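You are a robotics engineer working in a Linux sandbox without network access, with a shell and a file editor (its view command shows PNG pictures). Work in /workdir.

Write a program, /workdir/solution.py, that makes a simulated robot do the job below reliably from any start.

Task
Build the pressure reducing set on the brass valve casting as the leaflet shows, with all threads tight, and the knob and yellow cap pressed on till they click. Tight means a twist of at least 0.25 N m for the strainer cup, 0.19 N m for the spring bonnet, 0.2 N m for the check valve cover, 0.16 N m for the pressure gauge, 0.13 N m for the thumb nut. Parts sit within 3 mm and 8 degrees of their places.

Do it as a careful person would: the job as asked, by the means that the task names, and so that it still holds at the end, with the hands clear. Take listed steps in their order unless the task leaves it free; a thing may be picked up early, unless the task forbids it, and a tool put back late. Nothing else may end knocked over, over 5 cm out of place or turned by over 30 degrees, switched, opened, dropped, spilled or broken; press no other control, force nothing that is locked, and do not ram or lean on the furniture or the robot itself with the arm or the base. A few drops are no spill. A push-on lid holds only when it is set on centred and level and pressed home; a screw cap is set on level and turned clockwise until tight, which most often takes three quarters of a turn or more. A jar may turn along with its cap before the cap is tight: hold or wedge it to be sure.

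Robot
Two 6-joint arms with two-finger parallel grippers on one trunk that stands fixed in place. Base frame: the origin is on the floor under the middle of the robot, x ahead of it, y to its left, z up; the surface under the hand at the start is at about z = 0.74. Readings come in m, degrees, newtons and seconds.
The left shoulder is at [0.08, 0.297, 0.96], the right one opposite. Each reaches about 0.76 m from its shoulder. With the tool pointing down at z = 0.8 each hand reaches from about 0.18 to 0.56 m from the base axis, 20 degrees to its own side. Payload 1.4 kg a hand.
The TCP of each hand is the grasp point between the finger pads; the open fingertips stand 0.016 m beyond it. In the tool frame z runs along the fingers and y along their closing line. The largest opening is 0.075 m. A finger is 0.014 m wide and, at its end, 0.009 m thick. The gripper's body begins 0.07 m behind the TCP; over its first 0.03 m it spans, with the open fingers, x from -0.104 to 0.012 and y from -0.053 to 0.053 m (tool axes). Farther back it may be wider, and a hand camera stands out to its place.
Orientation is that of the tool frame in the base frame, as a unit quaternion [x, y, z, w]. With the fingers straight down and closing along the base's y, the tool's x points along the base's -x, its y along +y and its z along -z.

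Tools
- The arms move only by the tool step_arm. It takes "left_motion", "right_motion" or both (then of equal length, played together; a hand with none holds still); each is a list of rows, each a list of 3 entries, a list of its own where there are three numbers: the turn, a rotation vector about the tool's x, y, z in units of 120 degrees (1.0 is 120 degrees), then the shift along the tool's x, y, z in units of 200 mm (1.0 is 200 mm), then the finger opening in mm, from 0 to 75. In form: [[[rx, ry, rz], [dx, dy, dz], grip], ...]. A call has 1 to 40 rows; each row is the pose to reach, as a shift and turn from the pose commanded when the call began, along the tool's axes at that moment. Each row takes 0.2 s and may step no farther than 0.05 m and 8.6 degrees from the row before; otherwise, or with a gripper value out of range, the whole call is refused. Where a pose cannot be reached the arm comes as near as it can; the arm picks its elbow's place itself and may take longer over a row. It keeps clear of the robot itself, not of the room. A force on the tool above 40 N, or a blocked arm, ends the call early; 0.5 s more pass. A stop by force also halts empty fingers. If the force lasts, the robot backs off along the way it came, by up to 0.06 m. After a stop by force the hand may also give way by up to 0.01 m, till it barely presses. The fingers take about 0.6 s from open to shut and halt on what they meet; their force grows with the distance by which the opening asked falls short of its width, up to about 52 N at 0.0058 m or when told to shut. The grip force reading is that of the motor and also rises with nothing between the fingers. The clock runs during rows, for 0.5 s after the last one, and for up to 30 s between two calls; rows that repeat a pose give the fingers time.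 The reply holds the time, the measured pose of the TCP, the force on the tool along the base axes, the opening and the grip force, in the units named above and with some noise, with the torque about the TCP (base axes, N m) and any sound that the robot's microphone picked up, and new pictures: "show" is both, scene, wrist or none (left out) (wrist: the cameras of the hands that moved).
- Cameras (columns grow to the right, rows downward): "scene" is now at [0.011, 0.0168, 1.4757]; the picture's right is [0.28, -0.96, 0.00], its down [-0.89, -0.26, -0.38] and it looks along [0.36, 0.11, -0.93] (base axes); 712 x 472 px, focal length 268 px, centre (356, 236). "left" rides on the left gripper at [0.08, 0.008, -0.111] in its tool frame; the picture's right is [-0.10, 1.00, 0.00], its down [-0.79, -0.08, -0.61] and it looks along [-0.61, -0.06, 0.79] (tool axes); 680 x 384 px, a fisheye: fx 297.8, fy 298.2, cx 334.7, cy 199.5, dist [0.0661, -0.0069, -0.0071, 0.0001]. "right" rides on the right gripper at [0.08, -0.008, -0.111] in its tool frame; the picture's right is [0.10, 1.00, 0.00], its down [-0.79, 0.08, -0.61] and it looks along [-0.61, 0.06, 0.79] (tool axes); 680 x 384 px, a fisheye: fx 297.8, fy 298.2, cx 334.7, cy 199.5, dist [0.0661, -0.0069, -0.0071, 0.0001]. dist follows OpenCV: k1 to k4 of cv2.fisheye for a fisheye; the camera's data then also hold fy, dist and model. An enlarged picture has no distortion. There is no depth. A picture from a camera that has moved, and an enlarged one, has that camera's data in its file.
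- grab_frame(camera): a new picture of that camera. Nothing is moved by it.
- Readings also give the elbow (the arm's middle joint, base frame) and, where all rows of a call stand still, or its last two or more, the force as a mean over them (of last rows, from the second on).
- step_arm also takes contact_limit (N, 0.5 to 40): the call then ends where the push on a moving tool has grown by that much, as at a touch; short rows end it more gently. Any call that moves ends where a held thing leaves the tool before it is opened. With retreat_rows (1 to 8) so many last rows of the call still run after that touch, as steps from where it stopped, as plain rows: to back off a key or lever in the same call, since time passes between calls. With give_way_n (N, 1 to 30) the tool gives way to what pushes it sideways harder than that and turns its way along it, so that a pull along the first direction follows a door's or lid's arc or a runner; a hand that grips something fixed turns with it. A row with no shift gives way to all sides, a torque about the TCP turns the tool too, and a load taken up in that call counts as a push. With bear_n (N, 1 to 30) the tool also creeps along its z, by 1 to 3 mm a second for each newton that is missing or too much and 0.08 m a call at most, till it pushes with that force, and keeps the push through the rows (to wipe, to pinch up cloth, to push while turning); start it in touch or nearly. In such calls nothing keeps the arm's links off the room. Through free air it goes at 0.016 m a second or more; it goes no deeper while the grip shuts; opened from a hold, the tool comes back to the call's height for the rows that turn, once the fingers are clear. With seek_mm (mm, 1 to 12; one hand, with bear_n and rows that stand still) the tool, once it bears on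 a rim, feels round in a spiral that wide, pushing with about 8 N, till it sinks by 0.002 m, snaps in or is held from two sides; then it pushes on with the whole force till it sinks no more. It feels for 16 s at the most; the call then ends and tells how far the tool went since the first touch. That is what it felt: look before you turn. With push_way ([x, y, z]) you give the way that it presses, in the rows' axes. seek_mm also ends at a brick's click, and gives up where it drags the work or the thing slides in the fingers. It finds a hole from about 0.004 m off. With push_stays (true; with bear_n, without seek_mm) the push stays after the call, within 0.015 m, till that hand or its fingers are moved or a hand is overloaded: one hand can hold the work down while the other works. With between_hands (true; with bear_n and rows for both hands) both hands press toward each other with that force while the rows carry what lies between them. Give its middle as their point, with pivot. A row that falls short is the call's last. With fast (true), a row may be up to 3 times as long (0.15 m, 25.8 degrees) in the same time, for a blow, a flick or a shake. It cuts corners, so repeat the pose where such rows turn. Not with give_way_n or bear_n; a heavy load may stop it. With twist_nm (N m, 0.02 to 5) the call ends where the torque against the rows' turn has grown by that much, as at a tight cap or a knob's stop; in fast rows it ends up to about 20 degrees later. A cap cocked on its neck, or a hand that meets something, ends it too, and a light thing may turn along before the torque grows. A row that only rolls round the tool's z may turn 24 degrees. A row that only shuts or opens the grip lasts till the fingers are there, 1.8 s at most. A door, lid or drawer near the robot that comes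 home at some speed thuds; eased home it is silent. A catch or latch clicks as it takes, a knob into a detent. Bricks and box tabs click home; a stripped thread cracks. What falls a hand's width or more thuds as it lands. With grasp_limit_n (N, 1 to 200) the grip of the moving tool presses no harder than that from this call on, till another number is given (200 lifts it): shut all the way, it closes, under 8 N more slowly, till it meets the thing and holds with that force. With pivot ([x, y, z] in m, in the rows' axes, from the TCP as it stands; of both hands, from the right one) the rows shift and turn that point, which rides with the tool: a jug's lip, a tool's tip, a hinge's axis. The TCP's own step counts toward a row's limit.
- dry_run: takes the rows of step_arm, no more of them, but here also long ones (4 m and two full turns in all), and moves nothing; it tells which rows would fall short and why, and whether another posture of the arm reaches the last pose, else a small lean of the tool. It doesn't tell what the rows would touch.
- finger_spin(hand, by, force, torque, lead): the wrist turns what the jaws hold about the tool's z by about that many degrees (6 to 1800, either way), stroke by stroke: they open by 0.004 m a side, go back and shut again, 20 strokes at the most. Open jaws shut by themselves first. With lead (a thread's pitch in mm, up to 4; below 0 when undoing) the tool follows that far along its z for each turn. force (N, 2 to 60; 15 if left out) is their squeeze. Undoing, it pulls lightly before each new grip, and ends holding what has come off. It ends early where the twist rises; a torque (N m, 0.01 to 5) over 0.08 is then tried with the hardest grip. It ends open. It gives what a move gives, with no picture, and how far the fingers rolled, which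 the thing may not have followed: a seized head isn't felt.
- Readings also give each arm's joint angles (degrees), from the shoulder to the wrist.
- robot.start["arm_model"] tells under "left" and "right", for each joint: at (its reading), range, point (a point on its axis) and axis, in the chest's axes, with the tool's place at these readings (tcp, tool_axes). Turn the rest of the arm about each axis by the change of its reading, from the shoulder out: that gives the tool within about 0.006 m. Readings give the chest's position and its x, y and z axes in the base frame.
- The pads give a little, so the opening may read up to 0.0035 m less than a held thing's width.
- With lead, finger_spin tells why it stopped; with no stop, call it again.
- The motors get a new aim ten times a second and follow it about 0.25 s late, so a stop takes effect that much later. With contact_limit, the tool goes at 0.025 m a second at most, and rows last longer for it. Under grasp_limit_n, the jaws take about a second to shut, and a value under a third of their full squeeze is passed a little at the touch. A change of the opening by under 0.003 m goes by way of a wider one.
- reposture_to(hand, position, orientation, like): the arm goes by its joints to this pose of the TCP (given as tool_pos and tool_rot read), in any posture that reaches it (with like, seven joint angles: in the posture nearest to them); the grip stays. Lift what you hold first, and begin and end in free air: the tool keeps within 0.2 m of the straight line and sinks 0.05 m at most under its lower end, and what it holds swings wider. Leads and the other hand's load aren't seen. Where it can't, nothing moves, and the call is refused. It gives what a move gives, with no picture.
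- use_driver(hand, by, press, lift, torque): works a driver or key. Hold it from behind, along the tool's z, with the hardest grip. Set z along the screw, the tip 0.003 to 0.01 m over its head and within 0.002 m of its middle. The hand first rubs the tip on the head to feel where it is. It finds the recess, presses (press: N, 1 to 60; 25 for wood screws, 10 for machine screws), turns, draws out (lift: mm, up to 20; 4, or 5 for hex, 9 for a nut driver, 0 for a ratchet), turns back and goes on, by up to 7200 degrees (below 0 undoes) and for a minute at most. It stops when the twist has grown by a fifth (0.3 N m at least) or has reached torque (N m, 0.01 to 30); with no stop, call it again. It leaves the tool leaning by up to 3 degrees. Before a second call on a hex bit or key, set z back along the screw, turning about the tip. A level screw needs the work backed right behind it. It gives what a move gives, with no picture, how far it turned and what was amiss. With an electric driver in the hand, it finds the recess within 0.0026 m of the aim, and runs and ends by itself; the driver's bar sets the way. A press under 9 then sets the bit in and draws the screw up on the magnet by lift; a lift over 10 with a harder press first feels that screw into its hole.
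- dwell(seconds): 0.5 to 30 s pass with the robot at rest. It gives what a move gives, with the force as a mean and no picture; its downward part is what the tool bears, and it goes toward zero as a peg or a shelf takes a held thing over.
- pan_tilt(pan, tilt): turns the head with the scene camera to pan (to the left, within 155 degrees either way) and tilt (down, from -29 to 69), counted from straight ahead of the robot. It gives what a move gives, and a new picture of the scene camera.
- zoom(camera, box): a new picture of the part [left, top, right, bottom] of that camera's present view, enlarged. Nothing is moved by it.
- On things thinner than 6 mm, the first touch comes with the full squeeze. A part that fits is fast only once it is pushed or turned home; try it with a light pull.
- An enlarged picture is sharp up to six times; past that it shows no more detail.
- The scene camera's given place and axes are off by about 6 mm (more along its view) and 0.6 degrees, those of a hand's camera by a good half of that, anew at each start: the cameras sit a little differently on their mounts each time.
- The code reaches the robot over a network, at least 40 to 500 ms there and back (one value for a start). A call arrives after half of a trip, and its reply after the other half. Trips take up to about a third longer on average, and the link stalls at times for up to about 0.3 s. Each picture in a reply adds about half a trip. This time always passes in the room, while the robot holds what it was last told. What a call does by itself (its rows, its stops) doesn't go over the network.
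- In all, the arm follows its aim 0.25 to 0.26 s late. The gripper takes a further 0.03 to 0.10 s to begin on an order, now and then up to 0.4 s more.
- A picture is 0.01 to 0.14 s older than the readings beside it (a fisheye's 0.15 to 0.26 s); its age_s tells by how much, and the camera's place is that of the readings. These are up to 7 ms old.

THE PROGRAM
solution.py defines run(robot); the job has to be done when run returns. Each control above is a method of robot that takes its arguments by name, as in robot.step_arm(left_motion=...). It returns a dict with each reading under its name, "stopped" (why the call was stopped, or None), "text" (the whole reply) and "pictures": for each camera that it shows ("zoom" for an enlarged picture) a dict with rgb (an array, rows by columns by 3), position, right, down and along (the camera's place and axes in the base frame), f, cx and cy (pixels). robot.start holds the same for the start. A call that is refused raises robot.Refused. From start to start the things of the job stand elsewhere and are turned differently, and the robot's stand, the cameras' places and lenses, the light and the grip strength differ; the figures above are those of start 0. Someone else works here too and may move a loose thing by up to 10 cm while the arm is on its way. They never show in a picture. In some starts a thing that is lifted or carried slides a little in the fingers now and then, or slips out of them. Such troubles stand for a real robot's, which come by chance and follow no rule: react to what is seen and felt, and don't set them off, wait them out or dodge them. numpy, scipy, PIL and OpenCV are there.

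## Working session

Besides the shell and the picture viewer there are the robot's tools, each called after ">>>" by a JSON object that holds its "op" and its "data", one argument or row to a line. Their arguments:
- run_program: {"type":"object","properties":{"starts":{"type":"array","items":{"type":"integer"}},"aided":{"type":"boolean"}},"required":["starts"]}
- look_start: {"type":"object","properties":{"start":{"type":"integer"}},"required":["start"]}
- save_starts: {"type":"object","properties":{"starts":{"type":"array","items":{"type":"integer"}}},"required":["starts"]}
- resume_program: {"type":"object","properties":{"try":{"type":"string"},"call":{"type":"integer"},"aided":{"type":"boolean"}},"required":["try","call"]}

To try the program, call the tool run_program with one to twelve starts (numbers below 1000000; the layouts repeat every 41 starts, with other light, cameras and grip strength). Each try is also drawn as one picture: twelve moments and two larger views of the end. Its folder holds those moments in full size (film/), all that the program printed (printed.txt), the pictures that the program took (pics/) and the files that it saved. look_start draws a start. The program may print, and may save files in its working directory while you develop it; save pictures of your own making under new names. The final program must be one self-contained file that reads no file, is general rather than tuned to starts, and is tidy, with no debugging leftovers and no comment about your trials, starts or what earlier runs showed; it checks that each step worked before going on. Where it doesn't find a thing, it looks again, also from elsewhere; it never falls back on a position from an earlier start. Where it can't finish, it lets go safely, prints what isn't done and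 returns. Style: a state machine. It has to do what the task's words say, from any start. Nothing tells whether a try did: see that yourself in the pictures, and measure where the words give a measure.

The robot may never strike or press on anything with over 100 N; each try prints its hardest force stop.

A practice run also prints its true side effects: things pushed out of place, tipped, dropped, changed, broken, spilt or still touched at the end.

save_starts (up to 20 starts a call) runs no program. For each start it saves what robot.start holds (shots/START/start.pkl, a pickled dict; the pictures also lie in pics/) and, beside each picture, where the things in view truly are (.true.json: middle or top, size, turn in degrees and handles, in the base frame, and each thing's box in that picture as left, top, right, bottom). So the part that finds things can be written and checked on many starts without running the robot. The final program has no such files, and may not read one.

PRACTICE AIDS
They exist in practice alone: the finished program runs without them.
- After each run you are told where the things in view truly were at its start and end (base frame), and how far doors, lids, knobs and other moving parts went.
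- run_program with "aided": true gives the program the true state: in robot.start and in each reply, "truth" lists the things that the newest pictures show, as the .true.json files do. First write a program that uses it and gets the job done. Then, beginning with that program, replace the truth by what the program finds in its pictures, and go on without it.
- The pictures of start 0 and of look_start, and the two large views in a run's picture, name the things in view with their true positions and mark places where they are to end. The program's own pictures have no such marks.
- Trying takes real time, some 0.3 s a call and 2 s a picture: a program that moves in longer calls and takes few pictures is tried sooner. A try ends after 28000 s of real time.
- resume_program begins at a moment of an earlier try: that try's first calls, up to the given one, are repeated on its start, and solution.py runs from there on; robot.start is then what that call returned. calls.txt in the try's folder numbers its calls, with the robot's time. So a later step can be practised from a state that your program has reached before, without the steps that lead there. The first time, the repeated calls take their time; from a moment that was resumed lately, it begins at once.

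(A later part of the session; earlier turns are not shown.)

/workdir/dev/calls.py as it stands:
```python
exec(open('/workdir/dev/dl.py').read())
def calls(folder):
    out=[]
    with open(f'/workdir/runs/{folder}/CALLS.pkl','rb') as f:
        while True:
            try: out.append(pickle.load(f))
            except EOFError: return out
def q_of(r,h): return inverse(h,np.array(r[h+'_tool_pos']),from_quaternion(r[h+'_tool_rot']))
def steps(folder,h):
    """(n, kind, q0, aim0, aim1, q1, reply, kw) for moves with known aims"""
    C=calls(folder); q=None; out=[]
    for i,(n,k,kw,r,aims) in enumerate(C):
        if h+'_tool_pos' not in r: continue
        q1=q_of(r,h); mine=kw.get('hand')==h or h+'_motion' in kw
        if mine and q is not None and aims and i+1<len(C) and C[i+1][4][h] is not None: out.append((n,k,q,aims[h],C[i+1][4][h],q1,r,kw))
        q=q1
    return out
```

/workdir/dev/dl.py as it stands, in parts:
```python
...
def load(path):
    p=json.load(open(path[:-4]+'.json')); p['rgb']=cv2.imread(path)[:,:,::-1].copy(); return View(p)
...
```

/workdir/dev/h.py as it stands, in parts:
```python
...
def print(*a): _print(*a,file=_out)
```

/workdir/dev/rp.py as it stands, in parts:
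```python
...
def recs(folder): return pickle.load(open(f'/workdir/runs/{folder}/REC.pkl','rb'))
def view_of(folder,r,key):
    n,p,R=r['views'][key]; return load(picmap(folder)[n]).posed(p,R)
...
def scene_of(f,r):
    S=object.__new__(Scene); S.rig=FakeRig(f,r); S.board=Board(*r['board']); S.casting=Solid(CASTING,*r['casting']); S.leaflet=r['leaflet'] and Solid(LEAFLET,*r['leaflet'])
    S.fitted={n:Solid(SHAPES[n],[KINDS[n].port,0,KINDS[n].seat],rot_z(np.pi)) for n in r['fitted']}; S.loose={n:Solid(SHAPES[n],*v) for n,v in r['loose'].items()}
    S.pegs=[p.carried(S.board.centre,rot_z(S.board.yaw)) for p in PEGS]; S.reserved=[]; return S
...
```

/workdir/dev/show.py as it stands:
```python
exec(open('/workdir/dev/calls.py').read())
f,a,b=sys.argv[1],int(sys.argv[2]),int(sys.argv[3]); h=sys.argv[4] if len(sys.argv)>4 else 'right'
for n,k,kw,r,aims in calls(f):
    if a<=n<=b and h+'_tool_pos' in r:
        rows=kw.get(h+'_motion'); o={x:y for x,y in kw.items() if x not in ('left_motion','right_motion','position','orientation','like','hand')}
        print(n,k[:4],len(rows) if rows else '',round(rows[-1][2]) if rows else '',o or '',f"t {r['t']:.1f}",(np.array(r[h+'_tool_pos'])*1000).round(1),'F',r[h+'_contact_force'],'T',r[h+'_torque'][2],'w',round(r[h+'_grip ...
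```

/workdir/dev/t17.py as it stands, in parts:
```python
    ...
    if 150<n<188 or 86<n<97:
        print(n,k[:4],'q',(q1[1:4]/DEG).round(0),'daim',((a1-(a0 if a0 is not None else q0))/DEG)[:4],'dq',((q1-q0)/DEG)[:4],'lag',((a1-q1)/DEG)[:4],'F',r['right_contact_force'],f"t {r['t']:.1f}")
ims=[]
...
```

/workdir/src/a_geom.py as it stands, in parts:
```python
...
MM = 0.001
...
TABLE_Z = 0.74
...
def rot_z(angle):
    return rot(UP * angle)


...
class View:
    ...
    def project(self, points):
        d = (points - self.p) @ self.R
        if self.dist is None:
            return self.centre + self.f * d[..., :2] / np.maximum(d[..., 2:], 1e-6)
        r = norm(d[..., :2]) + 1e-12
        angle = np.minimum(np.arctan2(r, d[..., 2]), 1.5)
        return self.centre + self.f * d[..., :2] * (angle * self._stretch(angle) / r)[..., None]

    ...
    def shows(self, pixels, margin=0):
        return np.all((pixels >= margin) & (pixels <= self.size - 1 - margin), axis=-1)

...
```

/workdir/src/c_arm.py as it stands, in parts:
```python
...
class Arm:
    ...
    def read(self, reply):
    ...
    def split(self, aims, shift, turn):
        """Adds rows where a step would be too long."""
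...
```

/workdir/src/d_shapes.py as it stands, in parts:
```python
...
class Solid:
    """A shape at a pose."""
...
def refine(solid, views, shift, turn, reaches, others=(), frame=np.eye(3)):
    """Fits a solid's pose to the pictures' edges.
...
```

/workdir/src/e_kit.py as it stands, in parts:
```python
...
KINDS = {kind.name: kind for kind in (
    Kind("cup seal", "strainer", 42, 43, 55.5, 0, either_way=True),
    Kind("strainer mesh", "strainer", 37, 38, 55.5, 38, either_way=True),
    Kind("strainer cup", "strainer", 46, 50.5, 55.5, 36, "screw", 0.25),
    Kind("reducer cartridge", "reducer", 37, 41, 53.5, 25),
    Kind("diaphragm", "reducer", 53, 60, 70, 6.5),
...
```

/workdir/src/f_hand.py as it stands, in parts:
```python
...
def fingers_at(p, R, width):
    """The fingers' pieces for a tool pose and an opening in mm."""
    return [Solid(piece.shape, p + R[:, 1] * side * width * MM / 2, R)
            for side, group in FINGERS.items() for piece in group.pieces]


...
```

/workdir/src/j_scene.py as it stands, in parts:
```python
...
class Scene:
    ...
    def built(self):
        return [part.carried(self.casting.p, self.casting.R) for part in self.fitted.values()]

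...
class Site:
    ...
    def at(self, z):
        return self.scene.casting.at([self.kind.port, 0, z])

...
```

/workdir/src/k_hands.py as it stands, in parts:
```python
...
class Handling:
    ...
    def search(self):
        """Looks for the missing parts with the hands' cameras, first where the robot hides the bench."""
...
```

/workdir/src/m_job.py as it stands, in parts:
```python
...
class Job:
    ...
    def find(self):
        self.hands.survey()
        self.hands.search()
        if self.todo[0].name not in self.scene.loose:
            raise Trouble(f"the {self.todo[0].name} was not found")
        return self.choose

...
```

```bash
cd /workdir; cat > tmp/a.py <<'EOF'
exec(open('/workdir/dev/rp.py').read())
for d in sorted(glob.glob('/workdir/runs/026_start*')):
    f=d.split('/')[-1]; R=recs(f); C=calls(f)
    for i,(n,k,kw,rep,aims) in enumerate(C):
        if 'seek_mm' in kw:
            r=[r for r in R if r['n']<n and 'kind' in r][-1]; t=rep['text']; j=t.find('seek')
            print(f[9:],n,r['kind'][-6:],f"{rep['t']-C[i-1][3]['t']:.1f}s",(np.array(rep['right_tool_pos'])-C[i-1][3]['right_tool_pos'])*1000,rep['right_contact_force'],(rep['stopped'] or t.split('\n')[0])[:150])
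EOF
python3 tmp/a.py | cut -c1-250;  grep -h -A9 "== coil" runs/026_*/OUT.txt | grep -E "enter|held" | cut -c1-120
```

```text
0 879 washer 4.7s [  1.1  -0.7 -10.4] [0.0, 0.5, 0.5] stopped in row 3 (right hand): it sank and bears again, or is held from two sides; the commanded pose is now the measured one
0 919  valve 17.1s [-1.1 -2.4 -0.6] [2.7, -0.9, 11.1] t: 1375.4
1 108 p seal 18.0s [  2.2  -2.8 -12.9] [2.9, 1.6, 13.1] t: 151.3
1 1270 washer 3.1s [-0.4 -2.  -9.6] [0.5, 1.2, 0.3] stopped in row 3 (right hand): it sank and bears again, or is held from two sides; the commanded pose is now the measured one
1 1753 mb nut 17.4s [ 0.1 -2.9 -5.4] [6.0, 1.4, 11.3] t: 2234.7
11 434 p ring 17.8s [ 0.1  1.4 -7.1] [0.5, -3.9, 10.6] t: 631.9
11 754  valve 16.1s [  1.5  -2.6 -17.1] [-0.2, 0.2, 0.5] stopped in row 3 (right hand): it sank and bears again, or is held from two sides; the commanded pose is now the measured one
13 1026 spring 17.1s [-2.3  2.5 -0.6] [-3.1, -2.4, 8.8] t: 1208.2
13 1041 spring 17.2s [-2.3  2.4 -1. ] [-2.3, -2.5, 8.2] t: 1243.5
13 1352  valve 14.7s [  2.8  -1.4 -17.8] [-0.1, 0.1, 0.8] stopped in row 3 (right hand): it sank and bears again, or is held from two sides; the commanded pose is now the measured one
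13 1588  gauge 13.3s [ 1.2  1.9 -8.7] [-0.7, 0.0, -1.0] stopped in row 3 (right hand): it sank and bears again, or is held from two sides; the commanded pose is now the measured one
15 595 spring 11.7s [-4.3 -0.8 -9.9] [0.9, 0.2, 1.5] stopped in row 3 (right hand): it sank and bears again, or is held from two sides; the commanded pose is now the measured one
19 514 spring 16.9s [-2.5  1.8 -0.2] [-1.2, -2.0, 9.6] t: 671.0
19 529 spring 17.3s [-1.7  2.1 -0.2] [-5.4, -1.1, 7.7] t: 701.3
2 445 p ring 2.9s [ 2.1 -1.1 -5.3] [0.0, 0.6, 0.9] stopped in row 3 (right hand): it sank and bears again, or is held from two sides; the commanded pose is now the measured one
2 485 spring 16.9s [-1.7 -3.3 -0.2] [3.8, 1.0, 11.2] t: 618.9
3 628 p ring 17.1s [-1.4  0.8 -4.6] [3.5, -5.0, 10.5] t: 812.2
3 946 washer 2.4s [ 2.4 -0.8 -9.4] [0.8, -0.4, 1.0] stopped in row 3 (right hand): it sank and bears again, or is held from two sides; the commanded pose is now the measured one
8 396 phragm 18.0s [  0.4  -1.2 -10.5] [4.4, -1.1, 10.8] t: 516.0
8 1119  valve 4.2s [-1.   0.3 -7.7] [0.2, 0.3, 1.6] stopped in row 3 (right hand): it sank and bears again, or is held from two sides; the commanded pose is now the measured one
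8 1515 mb nut 17.4s [-0.1 -3.  -0.6] [3.5, 3.3, 9.3] t: 1865.1
8 1530 mb nut 17.8s [ 0.1 -3.4 -5.3] [3.3, 4.1, 10.2] t: 1894.8
    held [0.7] d [-0.9   0.16 -0.  ] axis [ 1.28 -0.02]
    enter True L[-0.1  0.1 71.6] S[-0.9 -0.1 60.3]  start 58 n 521
    held [0.63] d [0.5  0.18 0.13] axis [-0.52  0.4 ]
    enter True L[-0.   0.1 71.5] S[-1.2  0.1 60.5]  start 58 n 474
    held [0.6] d [-0.16  0.27  0.22] axis [1.29 0.04]
    enter False L[-0.4  0.1 69.9] S[-1.2  0.6 67.3] E[-2.2  2.6 66.8] start 58 n 1026
    held [0.55] d [ 1.68  0.08 -0.01] axis [-1.85 -0.19]
    enter True L[-0.2  0.5 74.3] S[ 0.5  0.5 68.5] E[-2.7  0.3 58.8] start 58 n 595
    held [0.65] d [ 0.53 -0.37 -0.  ] axis [-0.73  0.62]
    enter True L[-0.3 -0.1 72.5] S[-1.4 -0.8 55.8]  start 58 n 503
    held [0.65] d [ 0.83 -0.27  0.  ] axis [-0.97  0.46]
    enter False L[ 0.1 -0.2 71.6] S[ 0.   0.1 68.4] E[-1.6  1.3 66.7] start 58 n 514
    held [0.66] d [ 0.83 -0.27  0.  ] axis [-0.33  0.16]
    enter False L[-1.   0.5 71.6] S[ 0.8 -0.2 67.4] E[ 0.4 -2.  66.8] start 58 n 485
    held [0.64] d [ 0.54 -0.    0.  ] axis [-0.19  0.11]
    enter True L[ 0.2  0.2 73.1] S[-3.  -0.1 60.4]  start 58 n 499
    held [0.68] d [ 0.33 -0.13 -0.  ] axis [0.06 0.4 ]
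    enter True L[-0.9 -0.6 72. ] S[-0.5 -0.  56.6]  start 58 n 668
    held [0.68] d [-0.49  0.29 -0.01] axis [ 2.19 -0.06]
    enter True L[-0.6  0.3 71. ] S[-0.7 -0.2 58.4]  start 58 n 497
```

```bash
cd /workdir; grep -A12 "== slip ring" runs/026_start13/OUT.txt | cut -c1-200; for h in left right; do python3 dev/show.py 026_start13 876 886 $h | cut -c1-170; done; grep -h "SEEN" runs/026_*/OUT.txt | wc -l;  cat > tmp/a.py <<'EOF'
import glob,re,collections
D=collections.defaultdict(list)
for f in sorted(glob.glob('/workdir/runs/02[456]_*/OUT.txt')):
    for l in open(f):
        if l.startswith('=='): k=l[3:].split(' t ')[0]
        m=re.search(r'SEEN dz (\S+) tilt (\S+) sh (\S+)',l)
        if m: D[k].append('/'.join(m.groups()).replace('0.','.')+('!' if 'BAD' in l else ''))
for k,v in D.items(): print(k[-9:],*v)
EOF
python3 tmp/a.py
```

```text
== slip ring t 1012
  look l slip ring mat 1 c0.23 s1.19 [0.9] moved [ 1.48 -0.75 -2.27] tilt 33 32 n 873
  pick l slip ring F25 c 6.5 lean -12 at [0.3  0.22] w 36/51.9 ok False t 1020
  look l slip ring mat 1 c0.87 s0.89 [0.93] moved [0.71 0.77 0.15] tilt 33 32 n 882
!! fetch it found no way there; nothing moved t 1032 n 884 {'name': 'slip ring', 'centre': [0.309, 0.219, 0.754], 'size': [0.035, 0.035, 0.011], 'yaw': 90.0, 'tilt': 32, 'foot_top_z': [0.74, 0.768]}
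Setback in fetch: it found no way there; nothing moved
SURVEY t 1054 missing [] casting [ 453.69 -233.57] 72 sh 0.51 tilted {'slip ring': 33, 'reducer cartridge': 90} mem 338
  look l slip ring mat 1 c1.17 s0.95 [0.97] moved [-0.28  0.25  0.02] tilt 33 32 n 917
  pick l slip ring F25 c 4.7 lean 24 at [0.31 0.23] w 36/34.9 ok True t 1077
  put [0.28 0.09 0.74] q 0
  look r slip ring mat 1 c1.19 s1.19 [0.95] moved [-0.07  1.1   0.  ] tilt 0 0 n 951
  pick r slip ring F200 c 1.3 lean 0 at [0.28 0.09] w 36/34.2 ok True t 1105
    yaw 20 span -15 110 d 401
878 step 9 52 {'fast': True} t 1026.1 [303.8 211.4 812. ] F [2.1, -2.0, -1.1] T -0.05 w 51.9 0.1 roll 8.4  
879 dwel   {'seconds': 0.5} t 1027.3 [303.7 211.5 811.9] F [2.8, -2.8, -0.5] T -0.04 w 51.9 0.2 roll 8.4  
881 dwel   {'seconds': 0.5} t 1029.0 [303.7 211.5 811.9] F [3.0, -1.7, -1.3] T -0.05 w 51.9 0.0 roll 8.4  
883 repo    t 1031.0 [303.  214.5 794.5] F [-1.1, -1.3, 3.1] T 0.05 w 51.9 0.0 roll 8.3  
884 step 2 52  t 1032.1 [301.8 215.3 786.2] F [-0.9, -1.7, 2.0] T 0.02 w 51.9 0.2 roll 8.3  
885 repo    t 1033.2 [301.9 215.3 786.4] F [-0.2, -1.2, -0.5] T 0.02 w 51.9 0.1 roll 8.3  
886 step 14 52  t 1036.7 [304.3 216.7 938.4] F [-2.0, -0.5, -2.5] T 0.0 w 51.9 0.1 roll 7.7  
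878 step   {'fast': True} t 1026.1 [ 452.8 -239.7  851.4] F [1.8, -0.3, -0.8] T -0.01 w 74.9 0.1 roll -1.5  
879 dwel   {'seconds': 0.5} t 1027.3 [ 452.9 -239.7  851.5] F [2.0, 0.5, -1.4] T 0.05 w 74.9 0.1 roll -1.5  
881 dwel   {'seconds': 0.5} t 1029.0 [ 453.1 -239.6  851.3] F [1.7, -0.3, -1.4] T 0.01 w 74.9 0.1 roll -1.5  
883 repo    t 1031.0 [ 453.1 -239.6  851.3] F [0.6, 0.3, -1.2] T 0.03 w 74.9 0.0 roll -1.5  
884 step    t 1032.1 [ 453.2 -239.6  851.4] F [1.0, 0.3, -1.2] T -0.01 w 74.9 0.0 roll -1.5  
885 repo    t 1033.2 [ 453.2 -239.6  851.5] F [1.1, 0.0, -0.9] T 0.04 w 74.9 0.0 roll -1.5  
886 step    t 1036.7 [ 453.3 -239.6  851.6] F [1.2, 0.8, -0.3] T 0.03 w 74.9 0.0 roll -1.5  
141
cup seal .3/0/.88 .9/0/.86 .4/0/.86 1.2/1/.88 .3/0/.91 .4/1/.92 -.6/1/.91 .6/0/.86 .2/1/.89 .4/0/.88 -.4/1/.88 .3/0/.88 .4/0/.84 1.2/0/.92
iner mesh 2.1/3/.80 2.1/3/.81 2.8/3/.81 3.2/2/.84 1.9/2/.84 1.7/3/.81 1.6/3/.81 1.2/3/.77 2.4/3/.78 -2.4/2/.60 1.8/3/.80 2.0/3/.79 1.9/2/.84 2.3/3/.80
ainer cup .8/0/.80 -1.0/1/.38 1.1/1/.72 .6/0/.80 .6/0/.81 -.1/0/.80 .9/0/.81 1.9/0/.80 .6/0/.79 1.0/0/.81 .8/0/.80 .7/0/.78
cartridge -.5/0/.91 .0/0/.95 -.3/0/.91 1.0/0/.90 .3/1/.87 .4/0/.89 .2/1/.88 -.1/0/.90 -.2/0/.92
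diaphragm .2/0/.92 1.6/0/.89 .5/0/.92 9.1/1/.59! 1.5/0/.85 .7/0/.88 .2/0/.93 .5/0/.89 1.1/1/.90 1.4/1/.92
slip ring .7/0/.96 1.2/0/.95 .6/0/.92 .9/0/.91 1.6/0/.93 1.1/0/.89 1.5/0/.92 -.2/1/.90 1.1/0/.91 .8/1/.94
il spring -1.3/1/.75 -2.2/1/.86 -1.2/1/.82 -1.9/3/.57 -2.5/3/.65 -1.6/0/.88 -.7/0/.63 -1.1/1/.81 -1.7/1/.72
ing plate -.2/0/.95 -.2/0/.19! -.8/0/.95 .9/1/.89 .9/0/.91 -.4/0/.89 -1.0/0/.88 -.2/0/.97 .1/0/.91
ng bonnet 1.3/0/.86 1.1/0/.87 .8/0/.84 .7/0/.82 1.2/0/.82 .7/0/.84 .8/0/.88 1.2/0/.83 1.2/0/.85 1.4/0/.86
ting knob -.4/0/.93 .0/0/.94 .1/0/.90 .1/0/.91 1.0/0/.86 .4/0/.90 -.1/0/.92 .5/0/.88 .3/0/.94
re washer .6/0/.95 -.4/0/.94 .1/0/.93 .1/0/.95 1.3/0/.92 1.0/0/.91 -.1/0/.94 1.2/1/.93 .9/1/.92 1.0/0/.92
eck valve .4/1/.94 .4/0/.93 -.4/0/.92 -.1/0/.94 .0/0/.94 1.9/1/.68 -.3/1/.95 .2/1/.87 -.9/1/.92
lve cover -.8/1/.79 -1.3/0/.80 -.2/1/.77 .4/0/.78 .2/1/.81 -1.7/2/.66 -1.1/2/.69 -.0/1/.81
point cap 2.5/1/.83 1.3/1/.86 1.4/1/.84 1.7/1/.88 1.3/1/.85 1.2/1/.85 1.3/1/.80 1.3/1/.86
ure gauge .3/0/.96 .6/0/.94 .1/0/.91 .5/0/.94
top lever -.5/1/.82 .1/1/.85 -1.9/0/.86 -.7/1/.86
thumb nut .7/0/.84 .8/2/.81 .2/1/.84
```

```bash
cd /workdir; cat > tmp/a.py <<'EOF'
exec(open('/workdir/dev/rp.py').read())
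import collections
D=collections.defaultdict(list); names=list(KINDS)
for d in sorted(glob.glob('/workdir/runs/026_start*')):
    f=d.split('/')[-1]
    for r in recs(f):
        if r['tag']!='check' or r['kind']=='thumb nut': continue
        k=KINDS[r['kind']]; nx=KINDS[names[names.index(k.name)+1]]; r['fitted']=r['fitted']+[k.name]; S=scene_of(f,r)
        v=view_of(f,r,'zoom' if nx.port==k.port else 'zoom0'); P=lambda z:Solid(nx.shape,S.casting.at([nx.port,0,z]),S.casting.R@rot_z(np.pi))
        if not v.shows(v.project(P(nx.seat).middle),20): continue
        p,R,w=r['arms']['right']; others=[S.casting,*S.built(),*fingers_at(p,R,w)]
        so,sh=max((refine(P(z),[v],np.array([0.4,0.4,2])*MM,[0.03,0.03,0.05],(1.5,1,0.6),others) for z in np.arange(nx.seat,nx.mouth+2*MM,3*MM)),key=lambda f:f[1])
        D[nx.name].append(f'{(so.p[2]-TABLE_Z-nx.seat)*1000:.1f}/{sh:.2f}'.replace('0.','.'))
for k,v in D.items(): print(k[-9:],*v)
EOF
python3 tmp/a.py
```

```text
iner mesh 16.5/.31 1.9/.30 1.1/.27 16.9/.43 16.3/.29 16.7/.39 16.6/.29 1.9/.33 17.5/.31 1.7/.35
ainer cup -.3/.44 2.4/.35 1.7/.38 1.1/.34 1.1/.36 1.3/.36 -.3/.42 2.1/.36 1.1/.41 2.0/.37
cartridge 16.6/.47 14.5/.48 17.1/.46 15.6/.45 -.3/.47 -.2/.41 3.1/.43 17.6/.46 8.0/.48
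diaphragm 8.4/.43 9.1/.47 9.3/.55 1.1/.50 9.9/.55 9.9/.58 9.8/.54 9.4/.51 9.7/.54
slip ring 5.8/.45 -1.0/.57 -1.7/.55 -1.6/.55 -1.2/.52 6.3/.45 -1.8/.56 -.1/.44 -.9/.61 -1.3/.55
il spring 11.0/.26 8.8/.27 8.0/.24 1.4/.28 8.7/.26 8.3/.27 9.3/.32 1.2/.24 9.9/.28 1.2/.26
ing plate -.9/.52 -1.3/.48 -1.1/.51 -.1/.39 -1.2/.44 -.9/.54 1.3/.42 -.7/.49 -.9/.50
ng bonnet -1.2/.28 -.1/.23 -2.2/.24 -.8/.27 -.5/.24 -1.5/.24 -1.5/.26 -1.4/.25 -1.1/.28
ting knob 1.9/.32 1.4/.32 1.2/.23 1.1/.30 1.1/.31 2.2/.38 -.1/.30 .4/.36 1.0/.27 .8/.36
re washer -1.3/.53 -.9/.60 -3.2/.63 -1.8/.55 -1.3/.55 -1.9/.53 -2.6/.75 -2.1/.56 -2.9/.68
eck valve 2.2/.43 9.2/.36 19.6/.42 23.8/.40 23.8/.44 1.4/.35 18.9/.37 2.3/.42 2.2/.43 1.4/.40
lve cover 1.9/.44 -.2/.48 -1.4/.49 .2/.44 .4/.46 -.2/.47 -.4/.38 .1/.44 -.8/.47
point cap 3.3/.35 3.2/.49 .4/.40 1.9/.36 .7/.37 2.9/.39 3.4/.30 .7/.46
ure gauge -1.0/.18 -.2/.23 1.7/.10 1.9/.13 9.5/.18 1.9/.14 11.7/.21 1.8/.16
thumb nut 3.1/.42 8.3/.45 9.0/.39 -.1/.48
```

```bash
cd /workdir; python3 - <<'EOF'
import glob,re
for f in sorted(glob.glob('/workdir/runs/02[3456]_*/OUT.txt')):
    for l in open(f):
        m=re.search(r'(look|port).*moved \[([^\]]*)\]',l)
        if m and max(abs(float(x)) for x in m[2].split())>6: print(f.split('/')[3],l.strip()[:150])
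        m=re.search(r'held \[.*?\] d \[([^\]]*)\] axis \[([^\]]*)\]',l)
        if m and (max(abs(float(x)) for x in m[1].split())>2.5 or max(abs(float(x)) for x in m[2].split())>4): print(f.split('/')[3],l.strip()[:150])
EOF
```

```text
025_start12 held [0.45, 0.63] d [ 2.91  0.38 -0.  ] axis [1.2  0.49]
025_start12 look r strainer cup mat 1 c0.00 s0.71 [0.58] moved [-1.32 -0.54 -9.66] tilt 93 93 n 215
025_start12 look r strainer cup mat 1 c0.00 s0.72 [0.59] moved [-2.32  1.   -9.66] tilt 93 93 n 241
025_start12 look r strainer cup mat 1 c0.00 s0.72 [0.59] moved [-2.51  4.04 -9.69] tilt 93 93 n 268
025_start12 look r strainer cup mat 1 c0.00 s0.63 [0.6] moved [-2.34  3.4  -9.66] tilt 93 93 n 294
025_start12 look r strainer cup mat 1 c0.00 s0.73 [0.57] moved [-1.06  9.72 -9.65] tilt 93 93 n 321
025_start12 look r strainer cup mat 1 c0.00 s0.69 [0.57] moved [-3.69 -8.33 -9.66] tilt 93 93 n 347
025_start12 look r strainer cup mat 1 c0.00 s0.66 [0.58] moved [-3.07  1.17 -9.67] tilt 93 93 n 374
026_start0 look r spring bonnet mat 1 c0.00 s0.79 [0.51] moved [ -6.72 -29.11   0.66] tilt 1 0 n 683
026_start1 look r strainer cup mat 1 c0.00 s0.00 s0.97 [0.76] moved [ -7.65 -62.83  -0.  ] tilt 0 0 n 237
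026_start1 held [0.7] d [-0.63 -0.27  1.82] axis [ 4.45 -0.11]
026_start13 held [0.83] d [ 0.59 -0.12 -1.75] axis [-4.38  0.18]
026_start15 held [0.48] d [-1.23 -0.03 -0.01] axis [4.53 0.32]
026_start16 look l slip ring mat 1 c0.00 s0.00 s1.19 [0.0] moved [72.8 60.9  0. ] tilt 0 0 n 416
026_start2 held [0.53] d [-1.03  0.29 -0.01] axis [5.28 0.07]
026_start2 held [0.53] d [-1.95  0.14  3.22] axis [ 7.8  -0.05]
026_start8 held [0.49] d [-2.29  0.18 -0.01] axis [4.53 0.48]
026_start8 held [0.62] d [-0.7   0.15 -0.07] axis [ 5.09 -0.05]
```

```bash
cd /workdir; python3 -c "
import pickle
s=pickle.load(open('shots/0/start.pkl','rb'))
print(s['arm_model']['right'])" | cut -c1-1500; cat dev/s4.py | head -60; ls dev
```

```text
{'at': [46.22, 21.13, 0.0, 80.43, 78.2, 89.57, 45.94], 'range': [[-148.0, 173.0], [-88.0, 118.0], [0.0, 0.0], [2.0, 175.0], [-88.0, 88.0], [2.0, 178.0], [-118.0, 118.0]], 'point': [[0.06, -0.3, -0.0409], [0.0738, -0.2855, 0.0], [0.0738, -0.2855, 0.0], [0.1397, -0.2168, 0.2462], [0.3141, -0.0348, 0.2559], [0.3416, -0.0061, 0.1821], [0.3142, -0.0343, 0.1466]], 'axis': [[0.0, 0.0, 1.0], [-0.722, 0.6919, 0.0], [0.0, 0.0, 0.0], [-0.722, 0.6919, 0.0], [-0.722, 0.6919, 0.0], [-0.6919, -0.722, -0.0042], [-0.0026, 0.0082, -1.0]], 'slides': [False, False, False, False, False, False, False], 'tcp': [0.2699, -0.0335, 0.0158], 'tool_axes': [[-1.0, -0.005, 0.0025], [-0.0049, 1.0, 0.0083], [-0.0026, 0.0082, -1.0]]}
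exec(open("/workdir/dev/s3.py").read().split("\nif __name__")[0])
def blocked(self,Q): return np.array([placed(HAND_BULK,*forward(self.hand,q)[:2])[:,0].min()<0.115 for q in Q])
Arm.blocked=blocked
for n in map(int,sys.argv[1:]):
    rig,S=scene(n); t=time.time(); sh=S.casting_shift()
    print(n,'shift',sh is not None and (sh*1000,S.in_the_way(sh)),f'{time.time()-t:.1f}')
    if sh is not None: S.casting=Solid(CASTING,S.casting.p+sh,S.casting.R)
    H=Handling(rig,S); L=[]
    for name,k in KINDS.items():
        if name not in S.loose: continue
        t=time.time(); g=H.final_grasp(k); p=None if g else H.plan_transfer(k,S.terrain(name))
        if not(g or p): L.append(str([(o.name,bool(H.plan_transfer(o,S.terrain(o.name)))) for o in H.hemming(k)]))
        site=Site(S,k); c=site.plan(site.best_hold(),fitting_holds(k)[1])
        L.append(name.split()[-1][:4]+':'+('F' if g else f'{p[0].arm.hand[0]}{p[1]}({p[0].cost:.0f})' if p else 'NONE')+(f'/{c[0]:.0f}' if c[0]>5 else '')+(f'[{(c[3]-c[2])/DEG:.0f}]' if k.fix=='screw' else '')+(f' T{time.time()-t:.0f}' if time.time()-t>3 else ''))
        del S.loose[name]; S.fitted[name]=Solid(k.shape,[k.port,0,k.seat],rot_z(np.pi))
    print('    ',*L,flush=True)
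base0.py
cal0.pkl
cal1.pkl
cal10.pkl
cal11.pkl
cal12.pkl
cal13.pkl
cal14.pkl
cal15.pkl
cal16.pkl
cal17.pkl
cal18.pkl
cal19.pkl
cal2.pkl
cal3.pkl
cal4.pkl
cal5.pkl
cal6.pkl
cal7.pkl
cal8.pkl
cal9.pkl
calls.py
dl.py
fake.py
go6.sh
h.py
m1.py
m2.py
m3.py
m4.py
m5.py
m6.py
m7.py
m8.py
n1.py
p0.py
p1.py
p2.py
p3.py
p4.py
p5.py
p6.py
p7.py
p8.py
p9.py
rp.py
s1.py
s2.py
s3.py
s4.py
s5.py
show.py
sum.py
t1.py
t10.py
t11.py
t12.py
t13.py
t14.py
t15.py
t16.py
t17.py
t2.py
t3.py
t4.py
t5.py
t6.py
t7.py
t8.py
t9.py
vis0.py
x_asm.py
x_close.py
x_dry.py
x_fric.py
x_fric2.py
x_fric3.py
x_fric4.py
x_fric5.py
x_r.py
x_touch.py
y.py
z.py
```

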